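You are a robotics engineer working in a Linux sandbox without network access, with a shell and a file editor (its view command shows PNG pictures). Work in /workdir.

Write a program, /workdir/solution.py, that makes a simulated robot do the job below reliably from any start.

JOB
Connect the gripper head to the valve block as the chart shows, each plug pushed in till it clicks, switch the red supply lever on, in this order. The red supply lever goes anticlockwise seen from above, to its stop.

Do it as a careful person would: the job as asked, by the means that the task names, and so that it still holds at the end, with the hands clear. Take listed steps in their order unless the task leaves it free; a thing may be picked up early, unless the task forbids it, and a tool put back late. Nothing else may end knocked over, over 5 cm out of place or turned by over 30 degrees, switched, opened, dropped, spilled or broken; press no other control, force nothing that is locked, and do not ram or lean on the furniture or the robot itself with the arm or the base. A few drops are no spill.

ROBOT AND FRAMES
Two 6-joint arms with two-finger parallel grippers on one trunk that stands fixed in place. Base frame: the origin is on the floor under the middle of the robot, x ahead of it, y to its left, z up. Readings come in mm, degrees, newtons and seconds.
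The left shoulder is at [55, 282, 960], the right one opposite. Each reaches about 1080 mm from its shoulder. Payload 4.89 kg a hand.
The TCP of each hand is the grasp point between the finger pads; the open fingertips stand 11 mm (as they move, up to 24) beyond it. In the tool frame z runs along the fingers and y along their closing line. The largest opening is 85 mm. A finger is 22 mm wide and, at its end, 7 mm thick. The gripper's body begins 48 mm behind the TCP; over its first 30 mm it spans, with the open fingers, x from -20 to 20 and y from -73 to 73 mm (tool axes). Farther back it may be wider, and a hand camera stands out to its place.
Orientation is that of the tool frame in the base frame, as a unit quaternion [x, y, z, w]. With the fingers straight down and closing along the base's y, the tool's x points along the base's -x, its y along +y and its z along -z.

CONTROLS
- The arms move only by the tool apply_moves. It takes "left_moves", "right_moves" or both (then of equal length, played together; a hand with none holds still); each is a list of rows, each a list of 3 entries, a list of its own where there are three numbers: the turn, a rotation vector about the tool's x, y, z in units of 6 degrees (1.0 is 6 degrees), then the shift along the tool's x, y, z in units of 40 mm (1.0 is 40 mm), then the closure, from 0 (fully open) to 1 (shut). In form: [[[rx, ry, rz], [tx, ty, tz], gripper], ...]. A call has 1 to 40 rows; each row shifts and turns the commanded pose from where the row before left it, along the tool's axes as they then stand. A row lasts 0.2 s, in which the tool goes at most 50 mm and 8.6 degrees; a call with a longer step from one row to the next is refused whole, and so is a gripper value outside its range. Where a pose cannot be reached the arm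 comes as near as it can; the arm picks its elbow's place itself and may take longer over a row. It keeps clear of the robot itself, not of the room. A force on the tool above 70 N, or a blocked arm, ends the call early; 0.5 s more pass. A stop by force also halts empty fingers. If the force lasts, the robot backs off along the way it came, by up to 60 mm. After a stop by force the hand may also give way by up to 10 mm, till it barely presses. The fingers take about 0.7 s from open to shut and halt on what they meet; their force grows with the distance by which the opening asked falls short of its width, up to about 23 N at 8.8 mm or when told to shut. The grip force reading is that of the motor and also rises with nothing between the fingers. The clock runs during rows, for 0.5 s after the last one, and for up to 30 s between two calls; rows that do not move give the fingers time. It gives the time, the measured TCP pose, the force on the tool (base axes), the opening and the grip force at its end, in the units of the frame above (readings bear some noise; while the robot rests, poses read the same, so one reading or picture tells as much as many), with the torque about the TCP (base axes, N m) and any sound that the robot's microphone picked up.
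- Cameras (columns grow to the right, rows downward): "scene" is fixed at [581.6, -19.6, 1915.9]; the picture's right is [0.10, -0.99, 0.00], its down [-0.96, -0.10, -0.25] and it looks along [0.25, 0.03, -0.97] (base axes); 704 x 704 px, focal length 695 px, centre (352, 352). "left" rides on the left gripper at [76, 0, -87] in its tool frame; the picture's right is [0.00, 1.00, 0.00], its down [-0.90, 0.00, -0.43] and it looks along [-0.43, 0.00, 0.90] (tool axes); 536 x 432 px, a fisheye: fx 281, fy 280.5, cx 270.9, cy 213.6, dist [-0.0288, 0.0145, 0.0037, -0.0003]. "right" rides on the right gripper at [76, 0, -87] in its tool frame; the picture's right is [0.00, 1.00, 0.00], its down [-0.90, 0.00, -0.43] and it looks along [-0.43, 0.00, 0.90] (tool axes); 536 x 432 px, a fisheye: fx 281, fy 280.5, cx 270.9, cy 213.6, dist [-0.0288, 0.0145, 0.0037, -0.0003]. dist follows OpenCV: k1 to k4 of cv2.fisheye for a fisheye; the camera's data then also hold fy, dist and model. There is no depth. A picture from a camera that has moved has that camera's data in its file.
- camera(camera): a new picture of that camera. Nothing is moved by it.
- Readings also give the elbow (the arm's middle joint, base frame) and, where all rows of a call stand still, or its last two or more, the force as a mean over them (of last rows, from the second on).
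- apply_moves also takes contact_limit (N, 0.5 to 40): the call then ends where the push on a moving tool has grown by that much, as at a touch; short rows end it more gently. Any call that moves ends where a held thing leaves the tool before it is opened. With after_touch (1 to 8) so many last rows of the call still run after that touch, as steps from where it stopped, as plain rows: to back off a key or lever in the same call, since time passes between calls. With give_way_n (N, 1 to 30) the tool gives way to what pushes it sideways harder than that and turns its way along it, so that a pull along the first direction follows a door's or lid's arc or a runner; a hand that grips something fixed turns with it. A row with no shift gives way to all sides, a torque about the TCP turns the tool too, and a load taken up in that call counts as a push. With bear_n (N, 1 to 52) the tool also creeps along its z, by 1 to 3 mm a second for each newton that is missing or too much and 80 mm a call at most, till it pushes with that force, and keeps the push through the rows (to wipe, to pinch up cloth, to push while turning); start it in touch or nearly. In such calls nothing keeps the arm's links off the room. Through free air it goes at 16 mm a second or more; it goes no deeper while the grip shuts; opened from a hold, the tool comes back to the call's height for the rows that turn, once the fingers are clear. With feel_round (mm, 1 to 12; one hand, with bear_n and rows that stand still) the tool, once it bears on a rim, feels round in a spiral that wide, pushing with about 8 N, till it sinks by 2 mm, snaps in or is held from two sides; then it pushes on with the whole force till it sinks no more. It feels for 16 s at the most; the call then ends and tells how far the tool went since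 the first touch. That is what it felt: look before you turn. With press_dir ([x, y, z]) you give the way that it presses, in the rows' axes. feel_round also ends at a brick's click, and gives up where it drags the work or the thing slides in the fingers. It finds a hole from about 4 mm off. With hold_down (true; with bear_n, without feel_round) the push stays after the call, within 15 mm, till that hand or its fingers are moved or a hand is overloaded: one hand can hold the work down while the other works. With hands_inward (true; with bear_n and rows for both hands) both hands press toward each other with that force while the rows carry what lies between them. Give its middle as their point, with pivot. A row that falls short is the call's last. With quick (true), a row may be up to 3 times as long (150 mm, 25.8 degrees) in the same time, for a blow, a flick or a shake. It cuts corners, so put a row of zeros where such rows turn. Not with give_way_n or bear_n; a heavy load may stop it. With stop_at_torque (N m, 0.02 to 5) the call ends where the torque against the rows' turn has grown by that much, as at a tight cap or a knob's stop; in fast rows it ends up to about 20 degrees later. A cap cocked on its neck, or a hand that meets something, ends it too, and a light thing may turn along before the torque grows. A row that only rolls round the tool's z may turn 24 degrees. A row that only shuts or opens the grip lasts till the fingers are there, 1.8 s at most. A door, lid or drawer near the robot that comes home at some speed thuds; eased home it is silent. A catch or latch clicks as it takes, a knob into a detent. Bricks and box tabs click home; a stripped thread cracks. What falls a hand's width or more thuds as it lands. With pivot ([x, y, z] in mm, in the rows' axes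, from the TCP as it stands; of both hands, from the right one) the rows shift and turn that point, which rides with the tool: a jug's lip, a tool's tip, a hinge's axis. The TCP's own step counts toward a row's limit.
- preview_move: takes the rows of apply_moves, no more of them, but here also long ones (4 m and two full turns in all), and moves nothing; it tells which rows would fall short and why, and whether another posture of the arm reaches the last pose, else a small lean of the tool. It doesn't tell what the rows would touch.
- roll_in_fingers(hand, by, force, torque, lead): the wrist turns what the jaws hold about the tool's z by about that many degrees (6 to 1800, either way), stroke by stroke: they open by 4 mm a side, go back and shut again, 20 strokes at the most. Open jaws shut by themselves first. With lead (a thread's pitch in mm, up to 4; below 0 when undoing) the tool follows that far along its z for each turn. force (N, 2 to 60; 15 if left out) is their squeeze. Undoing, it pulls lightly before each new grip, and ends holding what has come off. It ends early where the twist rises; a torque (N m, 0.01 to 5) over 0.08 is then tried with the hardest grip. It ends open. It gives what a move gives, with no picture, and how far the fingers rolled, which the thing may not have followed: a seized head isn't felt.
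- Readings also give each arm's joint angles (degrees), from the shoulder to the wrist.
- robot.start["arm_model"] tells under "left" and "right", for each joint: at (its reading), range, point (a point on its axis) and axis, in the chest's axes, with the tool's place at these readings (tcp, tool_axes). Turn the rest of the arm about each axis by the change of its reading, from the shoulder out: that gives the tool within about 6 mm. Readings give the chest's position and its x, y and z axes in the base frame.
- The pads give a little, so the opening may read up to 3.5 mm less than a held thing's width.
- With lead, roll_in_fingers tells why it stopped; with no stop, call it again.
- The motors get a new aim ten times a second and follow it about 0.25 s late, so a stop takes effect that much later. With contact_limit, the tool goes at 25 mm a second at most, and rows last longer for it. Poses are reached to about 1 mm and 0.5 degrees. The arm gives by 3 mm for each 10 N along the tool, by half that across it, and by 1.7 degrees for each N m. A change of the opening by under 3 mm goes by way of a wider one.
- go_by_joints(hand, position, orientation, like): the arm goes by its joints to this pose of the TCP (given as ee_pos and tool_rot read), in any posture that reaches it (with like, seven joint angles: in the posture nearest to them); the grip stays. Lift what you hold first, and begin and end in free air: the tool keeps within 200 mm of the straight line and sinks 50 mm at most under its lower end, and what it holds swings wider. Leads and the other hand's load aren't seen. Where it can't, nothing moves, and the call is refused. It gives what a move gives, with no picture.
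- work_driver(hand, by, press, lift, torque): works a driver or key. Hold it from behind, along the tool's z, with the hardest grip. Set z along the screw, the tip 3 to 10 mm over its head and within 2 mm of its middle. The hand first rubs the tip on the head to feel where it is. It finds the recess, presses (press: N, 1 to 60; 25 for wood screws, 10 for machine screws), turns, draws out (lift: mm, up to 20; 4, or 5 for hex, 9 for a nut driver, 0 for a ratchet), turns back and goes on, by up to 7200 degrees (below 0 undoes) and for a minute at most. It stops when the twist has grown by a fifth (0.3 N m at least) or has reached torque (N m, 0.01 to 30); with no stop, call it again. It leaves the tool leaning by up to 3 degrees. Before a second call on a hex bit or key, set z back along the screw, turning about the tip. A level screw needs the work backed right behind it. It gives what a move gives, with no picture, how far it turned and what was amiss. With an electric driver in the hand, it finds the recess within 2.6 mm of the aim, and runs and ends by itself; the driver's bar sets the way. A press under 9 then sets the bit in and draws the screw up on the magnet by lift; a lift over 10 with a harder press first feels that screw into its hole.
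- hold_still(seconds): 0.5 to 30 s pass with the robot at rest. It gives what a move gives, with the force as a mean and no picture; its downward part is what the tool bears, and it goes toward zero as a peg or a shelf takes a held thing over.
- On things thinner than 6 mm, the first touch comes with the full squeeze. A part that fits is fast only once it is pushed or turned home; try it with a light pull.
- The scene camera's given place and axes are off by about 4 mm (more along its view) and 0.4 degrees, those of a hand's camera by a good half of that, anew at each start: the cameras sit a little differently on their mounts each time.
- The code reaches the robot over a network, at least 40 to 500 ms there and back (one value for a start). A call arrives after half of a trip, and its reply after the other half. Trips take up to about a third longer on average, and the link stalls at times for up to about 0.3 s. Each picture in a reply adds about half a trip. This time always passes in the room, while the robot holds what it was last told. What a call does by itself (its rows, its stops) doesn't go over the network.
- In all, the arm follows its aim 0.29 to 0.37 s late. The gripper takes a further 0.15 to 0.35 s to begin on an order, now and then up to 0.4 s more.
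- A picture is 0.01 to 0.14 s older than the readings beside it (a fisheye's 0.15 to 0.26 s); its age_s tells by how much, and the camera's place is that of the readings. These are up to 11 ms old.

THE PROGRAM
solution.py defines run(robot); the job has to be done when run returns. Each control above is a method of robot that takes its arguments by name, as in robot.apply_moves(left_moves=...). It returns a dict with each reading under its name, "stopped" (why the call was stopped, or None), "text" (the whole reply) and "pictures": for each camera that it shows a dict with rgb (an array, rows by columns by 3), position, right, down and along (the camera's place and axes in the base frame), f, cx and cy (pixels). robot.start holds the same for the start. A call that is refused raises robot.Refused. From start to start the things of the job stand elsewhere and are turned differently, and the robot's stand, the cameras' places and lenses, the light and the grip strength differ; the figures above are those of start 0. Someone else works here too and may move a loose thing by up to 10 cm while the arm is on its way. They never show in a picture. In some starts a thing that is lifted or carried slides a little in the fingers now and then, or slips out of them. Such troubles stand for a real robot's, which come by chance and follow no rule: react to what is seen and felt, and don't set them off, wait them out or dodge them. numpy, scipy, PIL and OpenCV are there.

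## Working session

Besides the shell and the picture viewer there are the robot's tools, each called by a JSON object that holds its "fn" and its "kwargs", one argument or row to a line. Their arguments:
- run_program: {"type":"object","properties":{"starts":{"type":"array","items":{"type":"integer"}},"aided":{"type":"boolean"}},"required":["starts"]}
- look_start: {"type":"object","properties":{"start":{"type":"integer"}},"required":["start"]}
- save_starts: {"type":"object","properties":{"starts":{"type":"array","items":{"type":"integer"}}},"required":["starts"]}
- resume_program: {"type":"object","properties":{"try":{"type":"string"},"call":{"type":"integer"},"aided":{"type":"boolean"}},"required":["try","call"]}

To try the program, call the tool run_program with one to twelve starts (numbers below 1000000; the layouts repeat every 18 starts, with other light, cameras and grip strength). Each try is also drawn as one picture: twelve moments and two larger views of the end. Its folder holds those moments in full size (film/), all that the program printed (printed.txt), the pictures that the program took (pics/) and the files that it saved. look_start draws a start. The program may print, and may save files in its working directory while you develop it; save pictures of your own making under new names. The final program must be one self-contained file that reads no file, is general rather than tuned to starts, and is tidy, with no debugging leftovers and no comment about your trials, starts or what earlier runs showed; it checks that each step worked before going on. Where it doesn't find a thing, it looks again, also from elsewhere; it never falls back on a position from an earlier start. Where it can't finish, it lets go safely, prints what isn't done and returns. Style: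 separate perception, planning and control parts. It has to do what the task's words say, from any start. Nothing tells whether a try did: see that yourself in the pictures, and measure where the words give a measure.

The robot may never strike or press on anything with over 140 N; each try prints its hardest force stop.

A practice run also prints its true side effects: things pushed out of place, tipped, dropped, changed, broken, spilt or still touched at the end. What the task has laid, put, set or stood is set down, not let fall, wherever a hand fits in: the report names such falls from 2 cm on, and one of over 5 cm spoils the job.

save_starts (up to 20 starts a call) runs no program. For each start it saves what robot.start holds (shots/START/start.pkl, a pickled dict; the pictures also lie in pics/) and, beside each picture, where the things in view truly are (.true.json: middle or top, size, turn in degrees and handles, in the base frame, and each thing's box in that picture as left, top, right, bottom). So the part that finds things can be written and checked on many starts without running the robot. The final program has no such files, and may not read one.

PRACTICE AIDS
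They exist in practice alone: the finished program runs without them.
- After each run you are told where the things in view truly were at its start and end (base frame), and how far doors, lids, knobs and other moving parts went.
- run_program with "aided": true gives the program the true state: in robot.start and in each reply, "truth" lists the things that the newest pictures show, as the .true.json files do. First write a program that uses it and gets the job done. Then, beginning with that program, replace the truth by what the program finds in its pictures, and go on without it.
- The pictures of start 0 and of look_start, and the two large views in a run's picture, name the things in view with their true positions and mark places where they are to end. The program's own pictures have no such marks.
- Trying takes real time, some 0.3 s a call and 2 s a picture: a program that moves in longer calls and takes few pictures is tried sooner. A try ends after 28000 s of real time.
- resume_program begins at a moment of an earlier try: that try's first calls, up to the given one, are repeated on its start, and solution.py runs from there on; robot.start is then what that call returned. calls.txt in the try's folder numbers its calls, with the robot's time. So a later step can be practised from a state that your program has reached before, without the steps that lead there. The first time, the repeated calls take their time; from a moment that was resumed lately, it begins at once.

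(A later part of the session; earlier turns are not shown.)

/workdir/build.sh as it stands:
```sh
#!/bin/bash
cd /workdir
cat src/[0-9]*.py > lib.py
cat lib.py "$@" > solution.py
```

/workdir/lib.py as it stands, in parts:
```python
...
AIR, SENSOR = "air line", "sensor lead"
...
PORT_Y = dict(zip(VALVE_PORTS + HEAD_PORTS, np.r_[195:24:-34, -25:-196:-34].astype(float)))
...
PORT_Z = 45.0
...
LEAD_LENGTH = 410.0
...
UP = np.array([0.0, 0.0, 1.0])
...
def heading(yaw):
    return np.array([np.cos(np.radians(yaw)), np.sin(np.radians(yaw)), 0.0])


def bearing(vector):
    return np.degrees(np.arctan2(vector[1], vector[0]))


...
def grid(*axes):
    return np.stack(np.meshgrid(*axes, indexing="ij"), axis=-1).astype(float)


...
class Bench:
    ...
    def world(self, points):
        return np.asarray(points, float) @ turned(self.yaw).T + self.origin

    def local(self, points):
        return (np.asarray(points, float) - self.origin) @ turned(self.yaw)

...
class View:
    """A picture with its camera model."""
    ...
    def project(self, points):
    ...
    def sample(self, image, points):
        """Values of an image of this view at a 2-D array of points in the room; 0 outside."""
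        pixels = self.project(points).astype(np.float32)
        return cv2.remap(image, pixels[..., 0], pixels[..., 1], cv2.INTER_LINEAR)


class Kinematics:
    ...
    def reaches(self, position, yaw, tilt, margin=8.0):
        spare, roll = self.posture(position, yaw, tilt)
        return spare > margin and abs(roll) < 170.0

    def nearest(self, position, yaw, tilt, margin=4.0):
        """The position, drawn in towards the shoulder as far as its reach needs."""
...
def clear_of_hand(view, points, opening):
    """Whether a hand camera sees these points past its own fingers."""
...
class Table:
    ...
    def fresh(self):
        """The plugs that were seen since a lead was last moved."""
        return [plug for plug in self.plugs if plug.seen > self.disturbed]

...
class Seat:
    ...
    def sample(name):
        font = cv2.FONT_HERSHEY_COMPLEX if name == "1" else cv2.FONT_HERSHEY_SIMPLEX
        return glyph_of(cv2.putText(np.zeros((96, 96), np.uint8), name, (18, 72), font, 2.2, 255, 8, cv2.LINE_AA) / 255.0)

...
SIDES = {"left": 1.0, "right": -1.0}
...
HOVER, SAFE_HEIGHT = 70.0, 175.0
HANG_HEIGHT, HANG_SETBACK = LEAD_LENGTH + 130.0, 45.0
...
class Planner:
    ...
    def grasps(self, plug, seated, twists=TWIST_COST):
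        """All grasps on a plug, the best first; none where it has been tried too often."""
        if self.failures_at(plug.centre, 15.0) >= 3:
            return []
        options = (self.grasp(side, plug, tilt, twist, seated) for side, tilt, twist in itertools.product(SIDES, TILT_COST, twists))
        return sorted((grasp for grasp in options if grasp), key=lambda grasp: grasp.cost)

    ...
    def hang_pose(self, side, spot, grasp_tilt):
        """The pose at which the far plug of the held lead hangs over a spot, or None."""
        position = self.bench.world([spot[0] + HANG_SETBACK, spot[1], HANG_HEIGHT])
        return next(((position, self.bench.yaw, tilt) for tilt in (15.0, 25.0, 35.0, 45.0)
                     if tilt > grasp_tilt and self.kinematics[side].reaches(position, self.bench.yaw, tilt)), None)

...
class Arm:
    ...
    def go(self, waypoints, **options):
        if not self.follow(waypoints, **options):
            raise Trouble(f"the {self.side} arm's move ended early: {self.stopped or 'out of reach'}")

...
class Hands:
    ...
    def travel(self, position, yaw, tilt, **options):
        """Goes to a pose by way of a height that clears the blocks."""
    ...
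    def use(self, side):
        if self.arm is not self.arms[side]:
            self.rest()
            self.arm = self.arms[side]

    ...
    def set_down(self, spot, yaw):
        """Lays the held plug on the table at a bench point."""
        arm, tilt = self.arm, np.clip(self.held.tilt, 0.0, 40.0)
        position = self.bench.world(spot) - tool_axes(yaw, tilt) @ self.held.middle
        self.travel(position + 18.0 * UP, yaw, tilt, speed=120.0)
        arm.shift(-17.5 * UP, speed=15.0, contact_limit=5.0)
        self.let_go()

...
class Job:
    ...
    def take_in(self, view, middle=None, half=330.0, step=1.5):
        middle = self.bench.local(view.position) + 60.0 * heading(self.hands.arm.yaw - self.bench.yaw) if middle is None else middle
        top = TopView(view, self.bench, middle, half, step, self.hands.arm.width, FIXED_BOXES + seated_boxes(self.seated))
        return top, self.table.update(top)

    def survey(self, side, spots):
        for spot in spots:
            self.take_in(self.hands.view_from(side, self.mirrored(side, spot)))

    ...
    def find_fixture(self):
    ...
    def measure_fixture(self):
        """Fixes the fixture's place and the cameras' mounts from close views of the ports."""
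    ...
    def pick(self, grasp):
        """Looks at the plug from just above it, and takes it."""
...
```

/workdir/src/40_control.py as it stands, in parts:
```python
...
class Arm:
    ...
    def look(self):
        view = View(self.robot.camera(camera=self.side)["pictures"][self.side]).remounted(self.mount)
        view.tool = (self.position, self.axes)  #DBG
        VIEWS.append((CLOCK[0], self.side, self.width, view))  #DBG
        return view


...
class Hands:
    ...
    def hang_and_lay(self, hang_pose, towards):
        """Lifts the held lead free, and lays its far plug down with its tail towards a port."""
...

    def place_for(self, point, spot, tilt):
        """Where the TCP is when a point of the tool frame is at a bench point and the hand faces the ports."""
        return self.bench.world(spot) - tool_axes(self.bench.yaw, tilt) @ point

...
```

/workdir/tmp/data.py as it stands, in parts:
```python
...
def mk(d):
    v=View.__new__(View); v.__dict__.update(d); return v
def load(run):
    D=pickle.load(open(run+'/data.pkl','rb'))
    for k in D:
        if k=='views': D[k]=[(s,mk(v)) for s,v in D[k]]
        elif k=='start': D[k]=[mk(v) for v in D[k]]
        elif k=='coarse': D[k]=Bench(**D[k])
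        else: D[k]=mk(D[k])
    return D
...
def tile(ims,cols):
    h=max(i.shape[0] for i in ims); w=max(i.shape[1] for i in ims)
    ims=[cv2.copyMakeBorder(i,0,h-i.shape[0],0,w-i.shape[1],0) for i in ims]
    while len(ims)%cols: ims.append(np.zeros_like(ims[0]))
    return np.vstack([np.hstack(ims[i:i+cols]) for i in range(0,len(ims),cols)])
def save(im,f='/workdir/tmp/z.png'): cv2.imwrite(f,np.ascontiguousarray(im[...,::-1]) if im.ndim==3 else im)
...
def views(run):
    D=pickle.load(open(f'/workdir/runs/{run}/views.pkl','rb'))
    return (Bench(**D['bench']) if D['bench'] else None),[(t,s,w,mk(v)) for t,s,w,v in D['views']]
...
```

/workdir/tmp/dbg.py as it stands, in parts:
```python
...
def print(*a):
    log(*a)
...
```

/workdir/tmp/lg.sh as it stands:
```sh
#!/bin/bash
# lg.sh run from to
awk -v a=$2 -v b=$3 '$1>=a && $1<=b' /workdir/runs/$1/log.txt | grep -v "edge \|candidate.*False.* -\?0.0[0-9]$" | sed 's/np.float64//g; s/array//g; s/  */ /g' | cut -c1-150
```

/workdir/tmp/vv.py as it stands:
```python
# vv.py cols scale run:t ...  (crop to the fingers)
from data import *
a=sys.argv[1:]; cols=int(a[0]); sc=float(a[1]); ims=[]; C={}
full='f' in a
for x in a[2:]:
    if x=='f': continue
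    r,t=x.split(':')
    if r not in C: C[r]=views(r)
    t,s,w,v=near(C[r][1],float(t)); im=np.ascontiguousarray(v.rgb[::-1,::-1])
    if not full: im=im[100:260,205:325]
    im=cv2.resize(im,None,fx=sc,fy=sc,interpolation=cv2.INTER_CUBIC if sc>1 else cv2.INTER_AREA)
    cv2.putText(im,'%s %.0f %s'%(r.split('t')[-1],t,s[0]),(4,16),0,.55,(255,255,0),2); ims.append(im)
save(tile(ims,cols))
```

View /workdir/runs/013_start4/film.png

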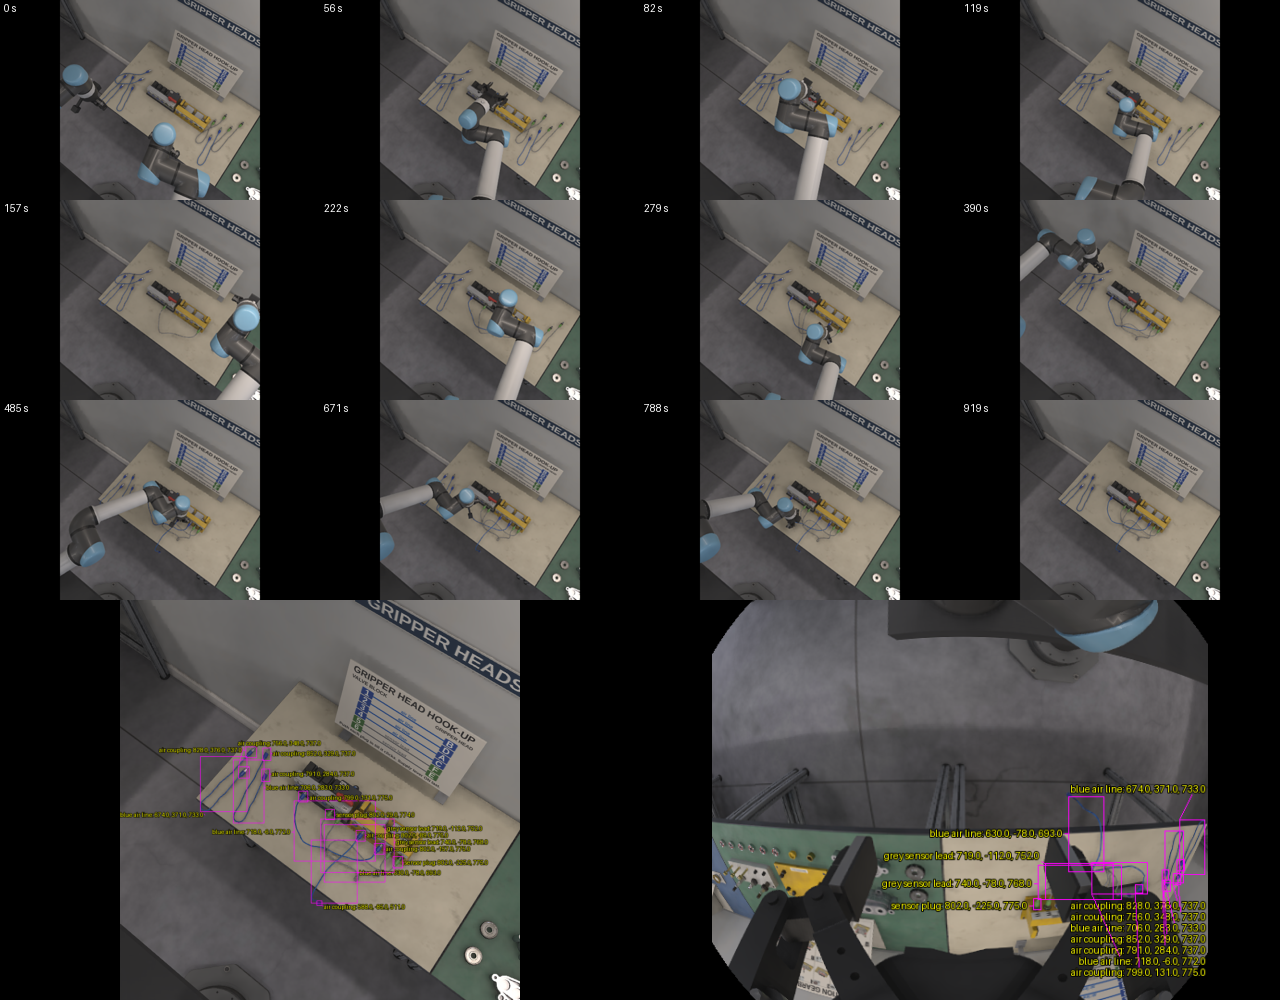

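```bash
cd /workdir/tmp && ./lg.sh 013_start4 386 440 | head -20; python3 vv.py 3 0.8 f 013_start4:394 013_start4:426 013_start4:430 013_start4:436 013_start4:448 013_start4:514
```

```text
 390 LEAD B left [135.7 301.2 7. ] yaw -26 tilt 10 twist 0 cost 0.0 Q [-105. 150. 7.] plugs 6
 394 hover (([-0.8, 0.8, 0. ]), 0, (0.03)) (np.float32(0.5), 0.0)
 397 above [2. 3.1 3.8] [0.3 0.1 0.1]
 399 lowered [ 0.5 -1.3 -0.6] [-0.5 -0.8 1.2] None
 400 shut 14.2 [-0.5 -0.1 -0.5]
 422 gauge (([ 2.2, -0.9]), (27.8), (0.172)) 14.2
 424 gauge (([ 0.1, -0.7]), (-1.1), (0.141)) 14.2
 425 gauge (([ 4.5, -0.4]), (48.8), (0.257)) 14.2
 427 gauge (([ 1.3, -0.4]), (10.6), (0.026)) 14.2
 434 probe 0 0 tip [ 2.2 -0.7 0.1] [-5.9 0.1 1.1] tilt 0
 436 STOP stopped in row 7 (left hand): the force on the tool changed by as much as was asked; the commanded pose now li
 436 pushed depth 2.2 [-4.9 -0.5 2.4] 
 436 seen [-1.4 -0.2 0. ] 2.2236519526340457
 440 gauge (([ 2.9, -0.4]), (40.4), (0.214)) 14.2
```

View /workdir/tmp/z.png

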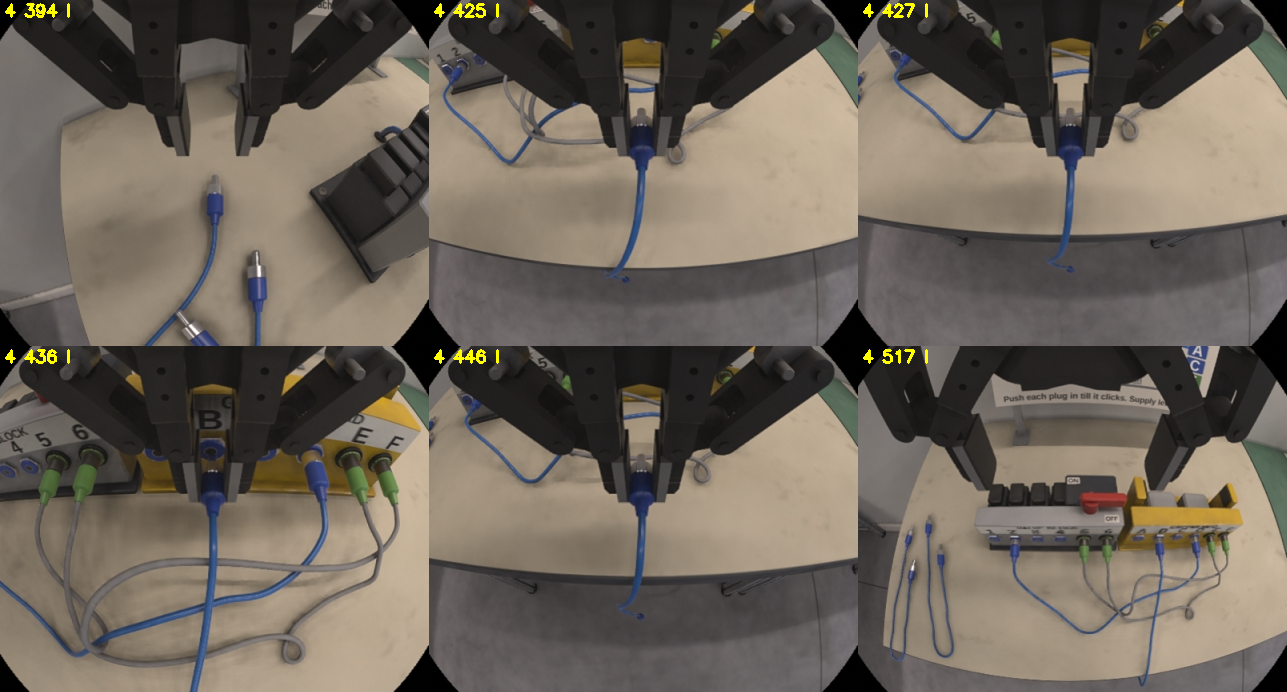

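```bash
cd /workdir/tmp && cat land.py; python3 land.py 009 013 2>&1 | cut -c1-150
```

```text
import re,sys,glob,numpy as np
for f in sorted(sum((glob.glob(f'/workdir/runs/{p}*/log.txt') for p in sys.argv[1:]),[])):
    Q=None
    for l in open(f):
        m=re.search(r'LEAD (\w) (\w+) \[(.*?)\].*tilt (\d+).*Q \[(.*?)\]',l)
        if m: Q=np.array(m.group(5).split(),float); info=(m.group(1),m.group(2)[0],m.group(4))
        m=re.search(r'END +(\w) (\w+) \[(.*?)\] yaw (\S+).*cost (\S+)',l)
        if m and Q is not None:
            P=np.array(m.group(3).split(),float); print(f.split('/')[-2][4:],*info,Q[:2],(P-Q)[:2].round(),m.group(4),m.group(5)); Q=None
start16 2 r 10 [-105.  -30.] [-21.  16.] -73 0.7
start16 5 r 30 [-105. -180.] [-25.  14.] -47 0.5
start16 B l 10 [-115.  180.] [-8. -2.] 60 0.0
start16 4 r 20 [-105.  330.] [-22.  -3.] 68 0.6
start16 3 r 0 [-105.  330.] [ 5. 10.] 120 0.4
start16 6 r 20 [-105. -225.] [21. -3.] -50 1.8
start3 2 r 20 [-105.  -45.] [-31.  39.] -42 0.4
start3 5 r 10 [-105. -195.] [-85. 112.] -140 1.2
start3 6 r 10 [-105. -240.] [ 1. 12.] -59 0.1
start3 B l 10 [-115.  180.] [15. 40.] 79 0.0
start3 A l 10 [-115.  225.] [-100.  -14.] 141 2.2
start3 4 l 30 [-65. 345.] [  0. -17.] 28 0.1
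start11 2 r 10 [-105.  -75.] [-13.   9.] -74 0.3
start11 5 r 10 [-105. -180.] [-12.  27.] -55 0.4
start11 6 r 10 [-105. -240.] [-6. 23.] -58 0.5
start11 B r 10 [-105. -315.] [ 1. 38.] -65 0.2
start11 4 l 10 [-105.  285.] [-34. -41.] 70 0.1
start11 3 r 20 [-95. 330.] [-18. -18.] 83 0.2
start4 F r 10 [-105.   15.] [ 77. -10.] 16 1.7
start4 D r 10 [-105.  135.] [-11.  -3.] 80 0.0
start4 6 r 10 [-105. -240.] [34. 90.] -24 2.7
start5 2 r 20 [-105.  -30.] [-35.  44.] -46 0.4
start5 5 r 10 [-105. -195.] [-11.  31.] -42 0.2
start5 6 r 10 [-105. -240.] [ 22. -10.] -53 0.5
start5 B l 20 [-115.  195.] [  -7. -350.] -5 1.5
start5 C r 10 [-105. -330.] [-31.  40.] -73 0.1
start5 3 l 20 [-105.  330.] [-30.  17.] -156 0.3
start6 F r 10 [-105.   15.] [56. 23.] 51 2.2
start6 6 r 10 [-105. -240.] [-12.  16.] -62 0.5
start6 D l 10 [-105.  105.] [  1. -14.] 37 0.0
start6 B l 10 [-115.  165.] [ 2. 45.] 66 0.5
start6 4 l 10 [-105.  330.] [-10. -30.] 21 0.1
start6 A r 10 [-115.  195.] [  1. -70.] -103 2.7
start8 2 l 10 [-105.  -30.] [ 9. -4.] -60 0.1
start8 4 l 10 [-105.  330.] [-2.  8.] 56 0.1
start8 B l 10 [-115.  180.] [ 5. 18.] 61 0.1
start8 5 r 10 [-115. -120.] [-39.  57.] -74 0.1
start8 A r 10 [-115.  195.] [-13. -85.] 58 3.0
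start8 6 r 10 [-105. -240.] [-8.  6.] -63 0.1
start9 5 r 10 [-105. -120.] [ -7. 134.] -56 0.1
start9 6 r 10 [-105. -240.] [-11.  23.] -62 0.2
start9 D r 20 [-105. -315.] [-38.  44.] -47 0.1
start9 B l 10 [-115.  165.] [-34. -46.] 47 0.0
start9 4 l 10 [-105.  330.] [-20.  -0.] 59 0.1
start9 3 l 20 [-105.  330.] [-13. -15.] 43 0.1
```

```bash
cd /workdir && cat > tmp/t_swing.py <<'E'

np.set_printoptions(precision=1, suppress=True, linewidth=200)
CLOCK, VIEWS, LOG = [0.0], [], []
def log(*a): LOG.append("%5.0f " % CLOCK[0] + " ".join(str(x) for x in a))
def run(robot):
    import pickle
    job = Job(robot); job.find_fixture(); job.measure_fixture(); job.pairs=[('1','B'),('2','D'),('3','A'),('4','C')]
    h=job.hands; bench=job.bench; S=[]
    def film(n,tag):
        for k in range(n):
            r=robot.camera(camera='right'); S.append((tag,r['time_s'],vars(View(r['pictures']['right'])),h.arm.position.copy()))
            import time; time.sleep(0.05)
    h.use('right'); h.travel(bench.world([-110,-170,200]),bench.yaw+90,55.); h.arm=None
    for n in range(2):
        h.arm=h.arms['left']
        job.survey('left',[job.FLANK])
        plugs=[p for p in job.table.fresh() if p.centre[1]>230 and p.kind==AIR]
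        aim=[np.array([136,301,7]),np.array([0,400,7])][n]
        plug=min(plugs,key=lambda p:np.linalg.norm(p.centre-aim))
        grasp=[g for g in job.planner.grasps(plug,set()) if g.side=='left'][0]
        job.pick(grasp)
        arm=h.arm; spot=np.array([-105,150.+60*n,7]); hang_pose=job.planner.hang_pose('left',spot,grasp.tilt)
        position, yaw, tilt = hang_pose
        origin = bench.local(arm.aim)
        side = bench.world([min(origin[0], 120.0), np.clip(origin[1], -330.0, 330.0), HANG_HEIGHT])
        high = arm.kinematics.nearest(side, yaw, 35.0, 10.0)
        lean = next(t for t in (tilt, tilt + 10.0, 35.0) if t >= 35.0 or arm.kinematics.reaches(high, yaw, t))
        arm.go([(np.r_[arm.aim[:2], bench.table_z + SAFE_HEIGHT], arm.yaw, arm.tilt), (high, yaw, lean)], speed=140.0, steady=True)
        arm.go([hang_pose, (position - (HANG_HEIGHT - LEAD_LENGTH - 50.0) * UP, yaw, tilt)], speed=140.0, steady=True)
        film(12,'a%d'%n); robot.hold_still(seconds=4); film(10,'b%d'%n);  robot.hold_still(seconds=6); film(8,'c%d'%n)
        start, end = bench.local(position), np.array([-55.0, -59, 0.0])
        way, length = heading(bearing(end - start)), np.linalg.norm((end - start)[:2])
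        for along, height, lean in ((0.0, LEAD_LENGTH + 30.0, tilt), (15.0, LEAD_LENGTH - 5.0, tilt), (70.0, LEAD_LENGTH - 45.0, tilt),(0.65 * length, 280.0, tilt)):
            arm.go([(bench.world([*(start + way * along)[:2], height]), yaw, lean)],speed=110.,steady=True); film(1,'d%d'%n)
        h.set_down(np.array([-80,20.,7]),bench.yaw-60)
    pickle.dump((vars(bench),S),open('swing.pkl','wb'))
E
./build.sh tmp/t_swing.py
```

```text
(no output)
```

{"fn": "run_program", "kwargs": {
  "starts": [4]
}}

```text
start 4: the program crashed; ended at 78 s after 38 calls; force stops 0; side effects: hk line a is still touched; picture: runs/014_start4/film.png
truly, at the start (base frame, mm): blue air line middle [674.0, 371.0, 733.0]; air coupling middle [828.0, 376.0, 737.0], turned -93.0 degrees; air coupling middle [756.0, 348.0, 737.0], turned -93.0 degrees; blue air line middle [706.0, 283.0, 733.0]; air coupling middle [852.0, 330.0, 737.0], turned -77.0 degrees; air coupling middle [791.0, 284.0, 737.0], turned -77.0 degrees; blue air line middle [825.0, 352.0, 735.0]; air coupling middle [948.0, 272.0, 737.0], turned -116.0 degrees; air coupling middle [871.0, 275.0, 737.0], turned -116.0 degrees; blue air line middle [733.0, -331.0, 733.0]; air coupling middle [814.0, -304.0, 737.0], turned -84.0 degrees; air coupling middle [887.0, -328.0, 737.0], turned -84.0 degrees; grey sensor lead middle [831.0, -270.0, 735.0]; sensor plug middle [909.0, -270.0, 737.0], turned -92.0 degrees; sensor plug middle [978.0, -305.0, 737.0], turned -92.0 degrees; grey sensor lead middle [847.0, -377.0, 733.0]
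truly, at the end (base frame, mm): blue air line middle [674.0, 371.0, 733.0]; air coupling middle [828.0, 376.0, 737.0], turned -93.0 degrees; air coupling middle [756.0, 348.0, 737.0], turned -93.0 degrees; blue air line middle [706.0, 283.0, 733.0]; air coupling middle [852.0, 329.0, 737.0], turned -78.0 degrees; air coupling middle [791.0, 284.0, 737.0], turned -77.0 degrees; blue air line middle [733.0, 161.0, 989.0]; air coupling middle [762.0, 120.0, 1170.0], turned -90.0 degrees; air coupling middle [765.0, 182.0, 770.0], turned 54.0 degrees; blue air line middle [733.0, -331.0, 733.0]; air coupling middle [814.0, -304.0, 737.0], turned -84.0 degrees; air coupling middle [887.0, -328.0, 737.0], turned -84.0 degrees; grey sensor lead middle [831.0, -270.0, 735.0]; sensor plug middle [909.0, -270.0, 737.0], turned -92.0 degrees; sensor plug middle [978.0, -305.0, 737.0], turned -92.0 degrees; grey sensor lead middle [847.0, -377.0, 733.0]
calibration 49 [9, 4, 8, 5, 7, 4, 8, 4] [0.3 0.5] [812.9 -30.4 729.3  -0.    0.9   1.    2.2  -0.4  -0.1   0.1   1.   -0.3  -0.7  -0.    0.1   0.1]
Traceback (most recent call last):
  File "solution.py", line 1630, in run
    film(12,'a%d'%n); robot.hold_still(seconds=4); film(10,'b%d'%n);  robot.hold_still(seconds=6); film(8,'c%d'%n)
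    ~~~~^^^^^^^^^^^^
  File "solution.py", line 1611, in film
    r=robot.camera(camera='right'); S.append((tag,r['time_s'],vars(View(r['pictures']['right'])),h.arm.position.copy()))
                                                  ~^^^^^^^^^^
KeyError: 'time_s'
```

```bash
cd /workdir && sed -i "s/r\['time_s'\],vars/k,vars/" tmp/t_swing.py && sed -i "s/film(12,'a%d'%n); robot.hold_still(seconds=4)/film(14,'a%d'%n); print(CLOCK[0],robot.hold_still(seconds=4)['time_s'])/" tmp/t_swing.py && ./build.sh tmp/t_swing.py
```

```text
(no output)
```

{"fn": "run_program", "kwargs": {
  "starts": [4]
}}

```text
start 4: the program ran to its end; ended at 177 s after 140 calls; force stops 0; side effects: none; picture: runs/015_start4/film.png
truly, at the start (base frame, mm): blue air line middle [674.0, 371.0, 733.0]; air coupling middle [828.0, 376.0, 737.0], turned -93.0 degrees; air coupling middle [756.0, 348.0, 737.0], turned -93.0 degrees; blue air line middle [706.0, 283.0, 733.0]; air coupling middle [852.0, 330.0, 737.0], turned -77.0 degrees; air coupling middle [791.0, 284.0, 737.0], turned -77.0 degrees; blue air line middle [825.0, 352.0, 735.0]; air coupling middle [948.0, 272.0, 737.0], turned -116.0 degrees; air coupling middle [871.0, 275.0, 737.0], turned -116.0 degrees; blue air line middle [733.0, -331.0, 733.0]; air coupling middle [814.0, -304.0, 737.0], turned -84.0 degrees; air coupling middle [887.0, -328.0, 737.0], turned -84.0 degrees; grey sensor lead middle [831.0, -270.0, 735.0]; sensor plug middle [909.0, -270.0, 737.0], turned -92.0 degrees; sensor plug middle [978.0, -305.0, 737.0], turned -92.0 degrees; grey sensor lead middle [847.0, -377.0, 733.0]
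truly, at the end (base frame, mm): blue air line middle [646.0, 87.0, 742.0]; air coupling middle [735.0, -9.0, 739.0], turned -154.0 degrees; air coupling middle [697.0, 179.0, 737.0], turned -24.0 degrees; blue air line middle [706.0, 283.0, 733.0]; air coupling middle [853.0, 328.0, 737.0], turned -78.0 degrees; air coupling middle [791.0, 284.0, 737.0], turned -77.0 degrees; blue air line middle [719.0, 85.0, 735.0]; air coupling middle [711.0, -23.0, 740.0], turned -1.0 degrees; air coupling middle [619.0, 101.0, 737.0], turned -125.0 degrees; blue air line middle [733.0, -331.0, 733.0]; air coupling middle [814.0, -304.0, 737.0], turned -84.0 degrees; air coupling middle [887.0, -328.0, 737.0], turned -84.0 degrees; grey sensor lead middle [831.0, -270.0, 735.0]; sensor plug middle [909.0, -270.0, 737.0], turned -92.0 degrees; sensor plug middle [978.0, -305.0, 737.0], turned -92.0 degrees; grey sensor lead middle [847.0, -377.0, 733.0]
calibration 50 [9, 4, 8, 5, 8, 4, 8, 4] [0.2 0.4] [813.1 -30.5 729.3  -0.    0.6   1.2   2.4  -0.4  -0.    0.1   1.3   0.4  -0.5   0.2  -0.1   0.1]
81.9 88.8
141.9 148.8
```

```bash
cd /workdir/tmp && cat > sw.py <<'E'
from data import *
b,S=pickle.load(open(sys.argv[1]+'/swing.pkl','rb')); bench=Bench(**b)
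G={}
for tag,k,v,p in S: G.setdefault(tag,[]).append((mk(v),p))
ims=[]
for tag,L in G.items():
    st=np.array([v.rgb for v,p in L]).astype(int)
    pick=(st[...,2]-st[...,0]).argmax(0)
    im=np.take_along_axis(st,pick[None,...,None],0)[0].astype(np.uint8)[::-1,::-1][20:330,110:430].copy()
    cv2.putText(im,tag,(4,16),0,.55,(255,255,0),2); ims.append(im)
save(tile(ims,4))
E
python3 sw.py ../runs/015_start4
```

```text
(no output)
```

View /workdir/tmp/z.png

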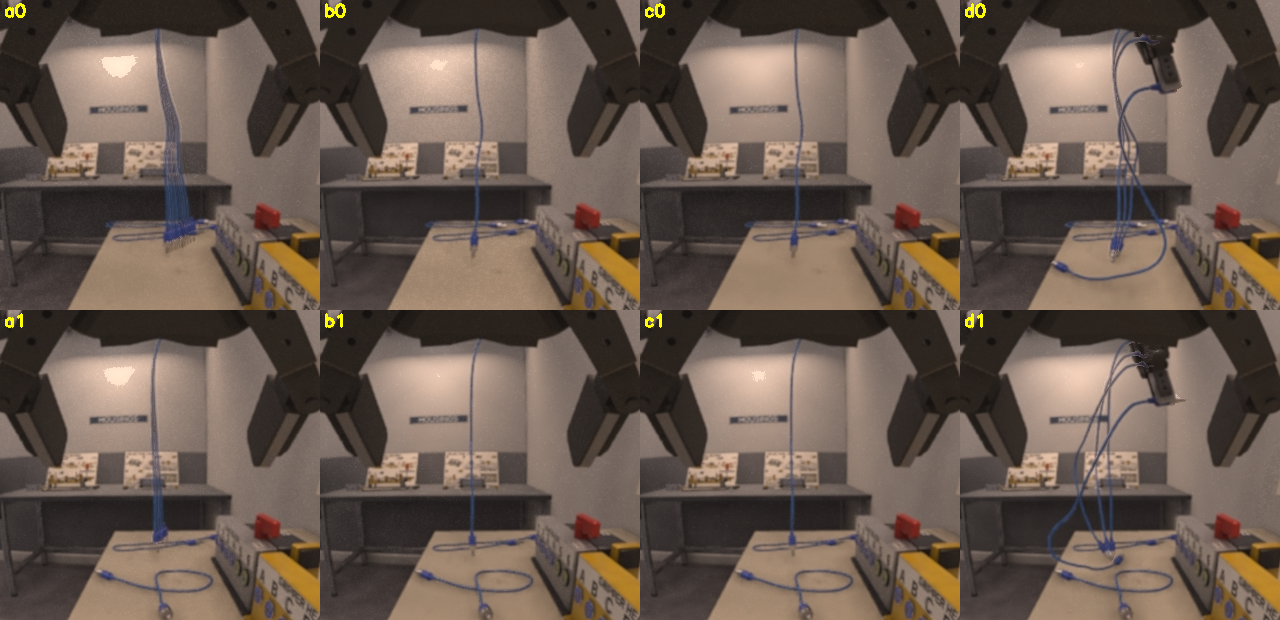

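```bash
cd /workdir/tmp && ./lg.sh 013_start6 436 494 | cut -c1-110; python3 vv.py 3 0.8 f 013_start6:440 013_start6:452 013_start6:459 013_start6:474 013_start6:593 013_start6:608
```

```text
 436 candidate [-114.5 300.2 7. ] 21 True [ True] 3.12
 436 END C left [-114.5 300.2 7. ] yaw 21 tilt 10 twist 0 cost 0.1
 440 hover (([0.2, 0.7, 0. ]), -2, (0.03)) (np.float32(0.8), 0.0)
 442 above [-2.3 -0.1 -1.6] [ 0. -0. 0.2]
 444 lowered [ 0.2 -0.4 0.5] [-0.1 -0.2 0.7] None
 445 shut 14.0 [-0.3 -0.6 -0.3]
 451 gauge (([ 3.4, -0.1]), (15.8), (0.018)) 14.0
 457 probe 0 0 tip [ 3.7 -1. -0.4] [-1.5 1. -1.1] tilt 0
 459 STOP stopped in row 7 (left hand): the force on the tool changed by as much as was asked; the commanded p
 459 pushed depth 4.2 [-3.9 0.8 0.1] 
 459 seen [-0.7 0.1 0. ] 4.210590837285707
 464 gauge (([0.4, 0.2]), (10.0), (0.047)) 14.0
 465 gauge (([-0.7, 0.3]), (-0.7), (0.006)) 14.0
 472 probe 0 0 tip [ 3.7 -0.2 0.9] [-3.6 -0.6 -0.6] tilt 0
 474 STOP stopped in row 8 (left hand): the force on the tool changed by as much as was asked; the commanded p
 474 pushed depth 4.2 [-2.2 1.1 -0.6] 
 474 seen [-0.5 -0.4 0. ] 4.19180669712479
 479 gauge (([-0.1, -0.2]), (2.3), (0.039)) 14.0
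 480 gauge (([-0.2, 0. ]), (2.1), (0.007)) 14.0
 489 probe 0 0 tip [ 3.8 -0.6 0.4] [ 0.1 -0.2 -0.5] tilt 0
 492 STOP stopped in row 8 (left hand): the force on the tool changed by as much as was asked; the commanded p
 492 pushed depth 4.4 [-2.5 1.5 0.4] 
 492 seen [-0.9 -0. 0. ] 4.3580048552551744
 494 Trouble: the plug doesn't go into port C
```

View /workdir/tmp/z.png

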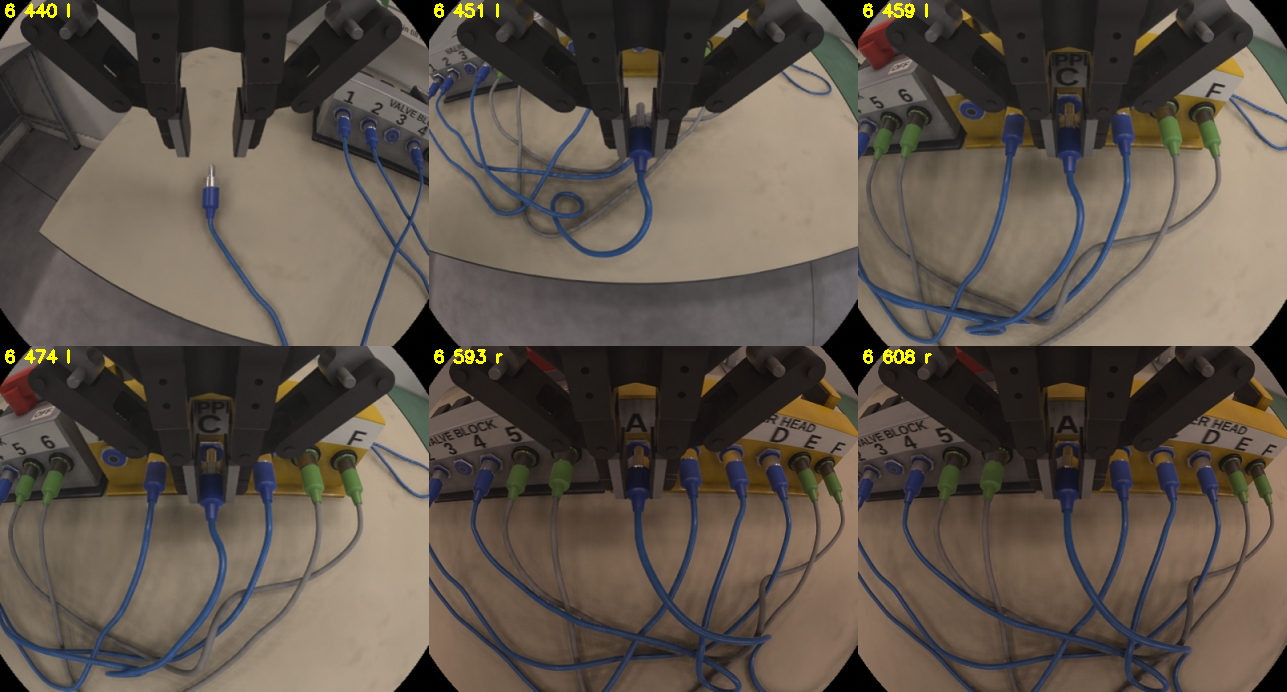

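```bash
cd /workdir/tmp && ./sum.sh 008 009 013 | tr -d '\n' | sed 's/\([0-9]* [LE][1-6A-F][lr] (\)/\n\1/g; s/==/\n==/g' | grep -E "\] \[|NOSNAP|==" | sed 's/\* [0-9]* \(lever\|DRAG\|pinched\|Trouble\).*//' | cut -c1-330
```

```text
== 008_start
5514 LAl (-78,400) t10 c0.1  * 528 ended early: stopped in row 4 (left hand): the held thing left the tool; the commanded pose is now the measured one [728.3 375.1 801.8] [728.4 373  
539 LAl (-2,397) t10 c0.5  * 555 ended early: stopped in row 9 (left hand): the held thing left the tool; the commanded pose is now the measured one [804.6 365.2 903.7] [ 805. 300  
617 E3l (-99,203) t10 c1.4 P4.2/-3.6 NOSNAP  * 658 shoved [10.9 0.9 -1.1] [0.4 0.6 0.2] False  
== 008_start
493 L3l (-100,194) t10 c3.8 P11.3/-20.1 NOSNAP  * 541 shoved [11.3 -1.4 2.3] [ 0.3 -0.1 -0.1] False  
3608 E3r (-125,-232) t10 c0.0 P12.2/-14.2  
== 008_start
3518 LEr (200,-299) t30 c3.6 P2.6/-1.8 NOSNAP  * 570 shoved [10.2 0.2 -0.3] [ 0.5 -0. -0.1] False  
1664 E6r (-135,-370) t10 c0.1 P12.5/-14.8  
== 008_start
2308 LCr (120,-296) t40 c5.6 P5.5/-2.3 NOSNAP  * 360 shoved [ 1.4 -1. -1.7] [-24.7 2. 2.1] heard: snap False
493 L3l (133,143) t0 c26.3 P1.9/-3.1 NOSNAP  * 537 shoved [10.1 -0.6 -1.4] [ 0.1 -0.4 -0.3] False  
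== 008_start
1472 ECr (-73,277) t10 c1.3 P11.5/-18.6 NOSNAP  * 537 shoved [ 1.6 -0.6 -2.6] [-26.7 0.7 -0.2] heard: snap False
7688 EAr (-126,289) t10 c0.1 P12.5/-14.9  
== 008_start
4801 E4l (-116,151) t10 c3.4 P11.9/-22.2  
== 009_start
6192 EFr (-130,-166) t10 c0.5 G(0.9,-0.1,p-2.4) [2. -0.2 -1.2] [5.4 -0.2 -1.1] P13.3/-9.
4293 E1l (-123,178) t10 c0.0 G(0.0,0.1,p-3.9) [-0.1 1.6 -0.] [3.4 0.3 -1.8] P12.3/-12.
514 L4r (49,-307) t20 c6.8 G(-0.8,0.2,p1.4) [-1.4 0.5 -1.] [-2.4 0.2 -3.] [0.5 -0.4 0.6] P10.5/-23.
2853 EEr (-84,-228) t20 c1.8 G(0.2,0.2,p-1.6) [3.4 0.5 -0.6] P13.3/-12.4  * 902 shoved 2.6083554379205154 [-2.3 0.7 2.7] heard: snap  
== 009_start
1564 ECl (-65,328) t10 c0.1 G(1.1,0.3,p14.6,d0.079) G(0.5,0.3,p0.2,d0.051) G(0.3,0.2,p13.8,d0.071) G(2.2,-0.1,p28.6,d0.243) [2.3 0.3 1.] [1. -0.2 -0.4] [5.1 0.2 2.6] P13.2/-15.3  
== 013_start
6247 L6r (-11,-374) t10 c0.7 G(0.7,0.0,p-3.0) [3.9 0.3 -0.8] P12.1/-11.3 NOSNAP  * 292 seen [-1.7 0.2 0. ] 12.126808264514414  * 305 shoved -0.6918873082727401 [-16.8 1.1 2.1]
6672 EAr (-113,312) t10 c0.2 G(0.8,-0.2,p0.2,d0.029) G(0.8,-0.4,p8.4,d0.067) G(1.3,0.1,p16.4,d0.082) G(1.0,0.0,p14.6,d0.06) [3. -0.1 -0.9] P13.4/-12.2  
== 013_start
5390 LBl (136,301) t10 c0.0 G(2.2,-0.9,p27.8,d0.172) G(0.1,-0.7,p-1.1,d0.141) G(4.5,-0.4,p48.8,d0.257) G(1.3,-0.4,p10.6,d0.026) [2.2 -0.7 0.1] P2.2/-4.9 NOSNAP  * 436 seen [-1.4 -0.2 0. ] 2.2236519526340457 G(2.9,-0.4,p40.4,d0.214) G(-1.4,-0.2,p-12.3,d0.126) G(3.2,-0.3,p38.6,d0.298) G(-1.0,-0.2,p-8.5,d0.07) [1.6 0.3 0.5] [1.2 -0
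== 013_start
169 L5r (132,-355) t10 c0.1 G(-3.5,-0.0,p5.8) [-2.8 0.6 0.7] [-4. 0.3 -2.] [-1.2 0.5 1.9] P9.0/-2.
5759 EAl (-136,347) t10 c0.3 G(2.3,0.2,p-1.0,d0.031) G(3.9,0.3,p13.1,d0.081) G(2.3,0.4,p0.9) [2.4 0.9 -0.2] [0.3 -1.2 -1.5] [3.1 1. 0.] P13.2/-13.4  
== 013_start
2436 ECl (-114,300) t10 c0.1 G(3.4,-0.1,p15.8) [3.7 -1. -0.4] P4.2/-3.9 NOSNAP  * 459 seen [-0.7 0.1 0. ] 4.210590837285707 G(0.4,0.2,p10.0,d0.047) G(-0.7,0.3,p-0.7) [3.7 -0.2 0.9] P4.2/-2.2 NOSNAP  * 474 seen [-0.5 -0.4 0. ] 4.19180669712479 G(-0.1,-0.2,p2.3,d0.039) G(-0.2,0.0,p2.1) [3.8 -0.6 0.4] P4.4/-2.5 NOSNAP  * 492 seen [
4554 LAr (90,-244) t20 c4.9 G(7.3,0.6,p17.9) [3.8 -0.6 -0.3] P5.2/-0.2 NOSNAP  * 593 seen [-0.9 -0. 0. ] 5.210256437612841 G(-0.8,-0.0,p2.2) [4.4 0.7 0.5] P5.0/-1.1 NOSNAP  * 608 seen [-0.9 -0. 0. ] 5.0226128347174415 G(-0.2,0.2,p1.6,d0.032) G(0.1,-0.3,p2.5) [3.5 -0.9 0.9] P5.2/-1.9 NOSNAP  * 625 seen [-0.6 0.3 0. ] 5.1733903392
696 E3r (-114,125) t10 c2.7 G(1.6,0.7,p11.4,d0.107) G(-0.6,0.0,p-8.4,d0.039) G(-0.7,0.5,p0.1,d0.085) G(-1.1,0.1,p-9.9,d0.052) [3.8 0.3 0.2] P11.2/-16.7 NOSNAP  * 728 seen [-3.9 0.8 0. ] 11.197674405744033  * 738 shoved -0.4754310027007449 [-22.7 -0.5 1.7] heard: snap  
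== 013_start
328 L5r (104,-348) t10 c0.1 G(0.5,-0.7,p-3.6) [4. -0.1 -1.4] P12.3/-10.1 NOSNAP  * 370 seen [-0.6 -0.4 0. ] 12.292104160220248  * 380 shoved -1.6104940686465596 [-14.4 -0.4 0.7] heard: snap
3568 EEr (-113,-234) t10 c0.1 G(1.1,-0.4,p-1.0,d0.046) G(0.7,-0.6,p-1.0,d0.041) G(1.0,-0.8,p-2.0) [3.4 -0.2 -1.1] P13.6/-9.5  
== 013_start
9151 L6r (-25,-401) t10 c0.5 G(1.5,-0.6,p-2.4) [1.8 -1. 0.4] [4. -0.7 -2.2] [1.7 1.1 1.7] [1.4 3.5 -0.3] [4.7 -0.5 -1.8] P14.1/-9.
8616 EAl (-118,315) t10 c0.1 G(0.4,0.2,p-1.2,d0.038) G(1.9,0.2,p32.4,d0.136) G(3.9,0.3,p38.8,d0.242) G(5.4,0.3,p50.9,d0.268) [3.8 0.1 -0.6] P13.2/-14.3  
```

```bash
cd /workdir/tmp && cat > port_t.py <<'E'
from data import *
bench,V=views(sys.argv[1]); name=sys.argv[2]; t0,t1=map(float,sys.argv[3:5]); ims=[]
for t,s,w,v in V:
    if not t0<=t<=t1: continue
    p=bench.world([-20,PORT_Y[name],PORT_Z]); q=v.project(p)
    if not(20<q[0]<516 and 20<q[1]<412) or not clear_of_hand(v,p[None],w)[0]: continue
    P=bench.world(grid(np.arange(30,-130,-1.),PORT_Y[name]+np.arange(70,-70,-1.),[PORT_Z])[:,:,0])
    im=v.sample(v.rgb,P); cv2.putText(im,'%.0f'%t,(2,14),0,.5,(255,255,0),1); ims.append(im)
print(len(ims)); save(tile(ims[-27:],9))
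E
python3 port_t.py 013_start6 1 380 780
```

```text
16
```

View /workdir/tmp/z.png

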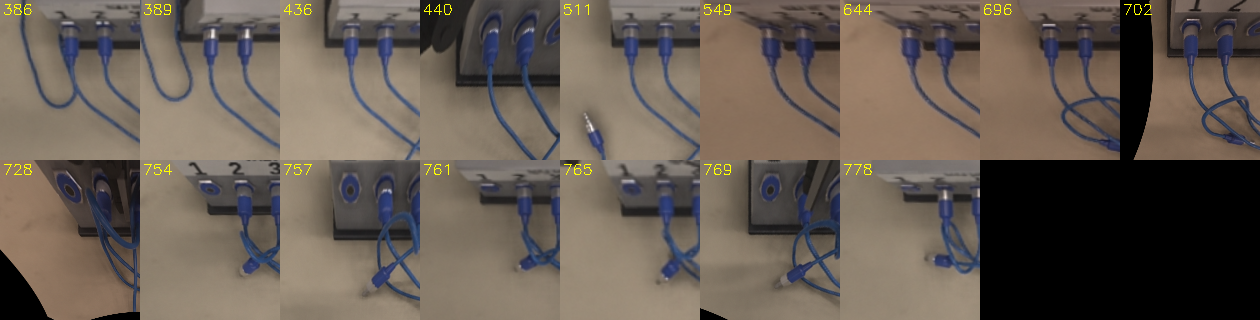

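```bash
cd /workdir/tmp && ./lg.sh 013_start6 696 730 | cut -c1-110; python3 vv.py 3 0.8 f 013_start6:702 013_start6:713 013_start6:715 013_start6:717 013_start6:718 013_start6:728
```

```text
 696 candidate [-114.2 125.4 7. ] -103 True [ True] 2.87
 696 END 3 right [-114.2 125.4 7. ] yaw -103 tilt 10 twist 0 cost 2.7
 702 hover (([-0.2, -2.4, 0. ]), -2, (0.07)) (np.float32(1.6), 0.0)
 704 above [-0.3 0.1 -1.4] [0.4 0. 0.4]
 706 lowered [ 0.8 -0.4 -0.2] [1.1 0.2 0.5] None
 707 shut 14.1 [-0.1 0.4 -0.2]
 713 gauge (([1.6, 0.7]), (11.4), (0.107)) 14.1
 714 gauge (([-0.6, 0. ]), (-8.4), (0.039)) 14.1
 716 gauge (([-0.7, 0.5]), (0.1), (0.085)) 14.1
 718 gauge (([-1.1, 0.1]), (-9.9), (0.052)) 14.1
 726 probe 0 0 tip [3.8 0.3 0.2] [-1.9 0.8 -0.4] tilt 18
 728 pushed depth 11.2 [-16.7 -2.1 2.2] 
 728 seen [-3.9 0.8 0. ] 11.197674405744033
```

View /workdir/tmp/z.png

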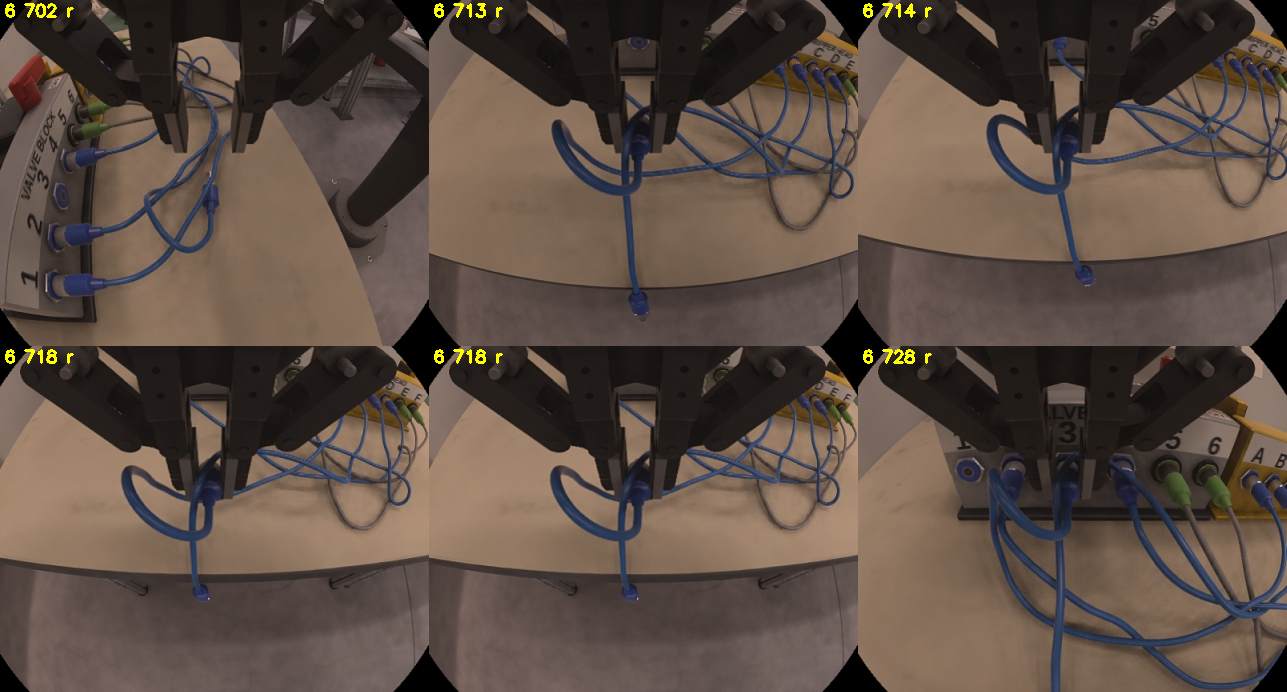

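```bash
cd /workdir && python3 - <<'E'
s=open('src/40_control.py').read()
a=s.index('        way, length = heading(bearing(end - start))'); b=s.index('    def place_for')
s=s[:a]+'''        span = np.linalg.norm((end - start)[:2])
        way = []
        for along in np.linspace(0.0, span, 7):
            height = 20.0 + np.sqrt((LEAD_LENGTH + 20.0 - self.SLOPE * along) ** 2 - along ** 2)
            way.append((bench.world([*(start + (end - start) * along / span)[:2], height]), yaw, tilt))
        arm.go(way + [(bench.world(end + 220.0 * UP), yaw, 0.0)], speed=self.SPEED, steady=True, settle=2)

'''+s[b:]
open('src/40_control.py','w').write(s)
E
cat > tmp/t_lay.py <<'E'

np.set_printoptions(precision=0, suppress=True, linewidth=200)
CLOCK, VIEWS, LOG = [0.0], [], []
def log(*a): LOG.append("%5.0f " % CLOCK[0] + " ".join(str(x) for x in a))
_print=print; print=log
def run(robot):
    import pickle, traceback
    job = Job(robot); job.find_fixture(); job.measure_fixture()
    h=job.hands; bench=job.bench
    try:
      for side,kind,port,y in (('left',AIR,'B',240),('right',SENSOR,'6',-290),('right',AIR,'D',-370),('left',AIR,'4',390)):
        job.survey(side,[job.FLANK])
        grasp=min((g for p in job.table.fresh() if p.kind==kind and p.centre[1]*SIDES[side]>230 and p.centre[0]>-20 for g in job.planner.grasps(p,set()) if g.side==side),key=lambda g:g.cost,default=None)
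        if not grasp: continue
        job.pick(grasp); arm=h.arm
        for h.SLOPE,h.SPEED in ((.1,110.),(.2,110.),(.1,60.),(.2,60.),(.15,90.)):
            spot=np.array([-105,y,7.]); hp=job.planner.hang_pose(side,spot,grasp.tilt)
            h.hang_and_lay(hp,port); out=[]
            for k in range(2):
                f=[p for p in job.take_in(arm.look())[1] if p.kind==kind]
                p=min(f,key=lambda p:np.linalg.norm(p.centre-spot),default=None)
                out.append(p and '%s %.0f'%((p.centre-spot)[:2],p.yaw))
                if k==0:
                    here=(arm.aim,arm.yaw,arm.tilt)
                    arm.go([(bench.world([-137,PORT_Y[port],130]),bench.yaw,0.),(bench.world([-137,PORT_Y[port],80]),bench.yaw,0.)],speed=130.,settle=4)
                    arm.go([(bench.world([-70,PORT_Y[port],80]),bench.yaw,0.),here],speed=130.,settle=1)
            log('LAY',side,kind,port,h.SLOPE,h.SPEED,*out)
        h.travel(bench.world([150,SIDES[side]*(-100),500]),bench.yaw,35.) if False else None
        h.set_down(np.array([-110,PORT_Y[port]*.3,7]),bench.yaw-60*SIDES[side])
    except Exception: _print(traceback.format_exc()[-300:])
    open('log.txt', 'w').write("\n".join(LOG) + "\n")
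    pickle.dump({'bench': job.bench and vars(job.bench), 'views': [(t, s, w, vars(v)) for t, s, w, v in VIEWS]}, open('views.pkl', 'wb'))
E
./build.sh tmp/t_lay.py
```

```text
(no output)
```

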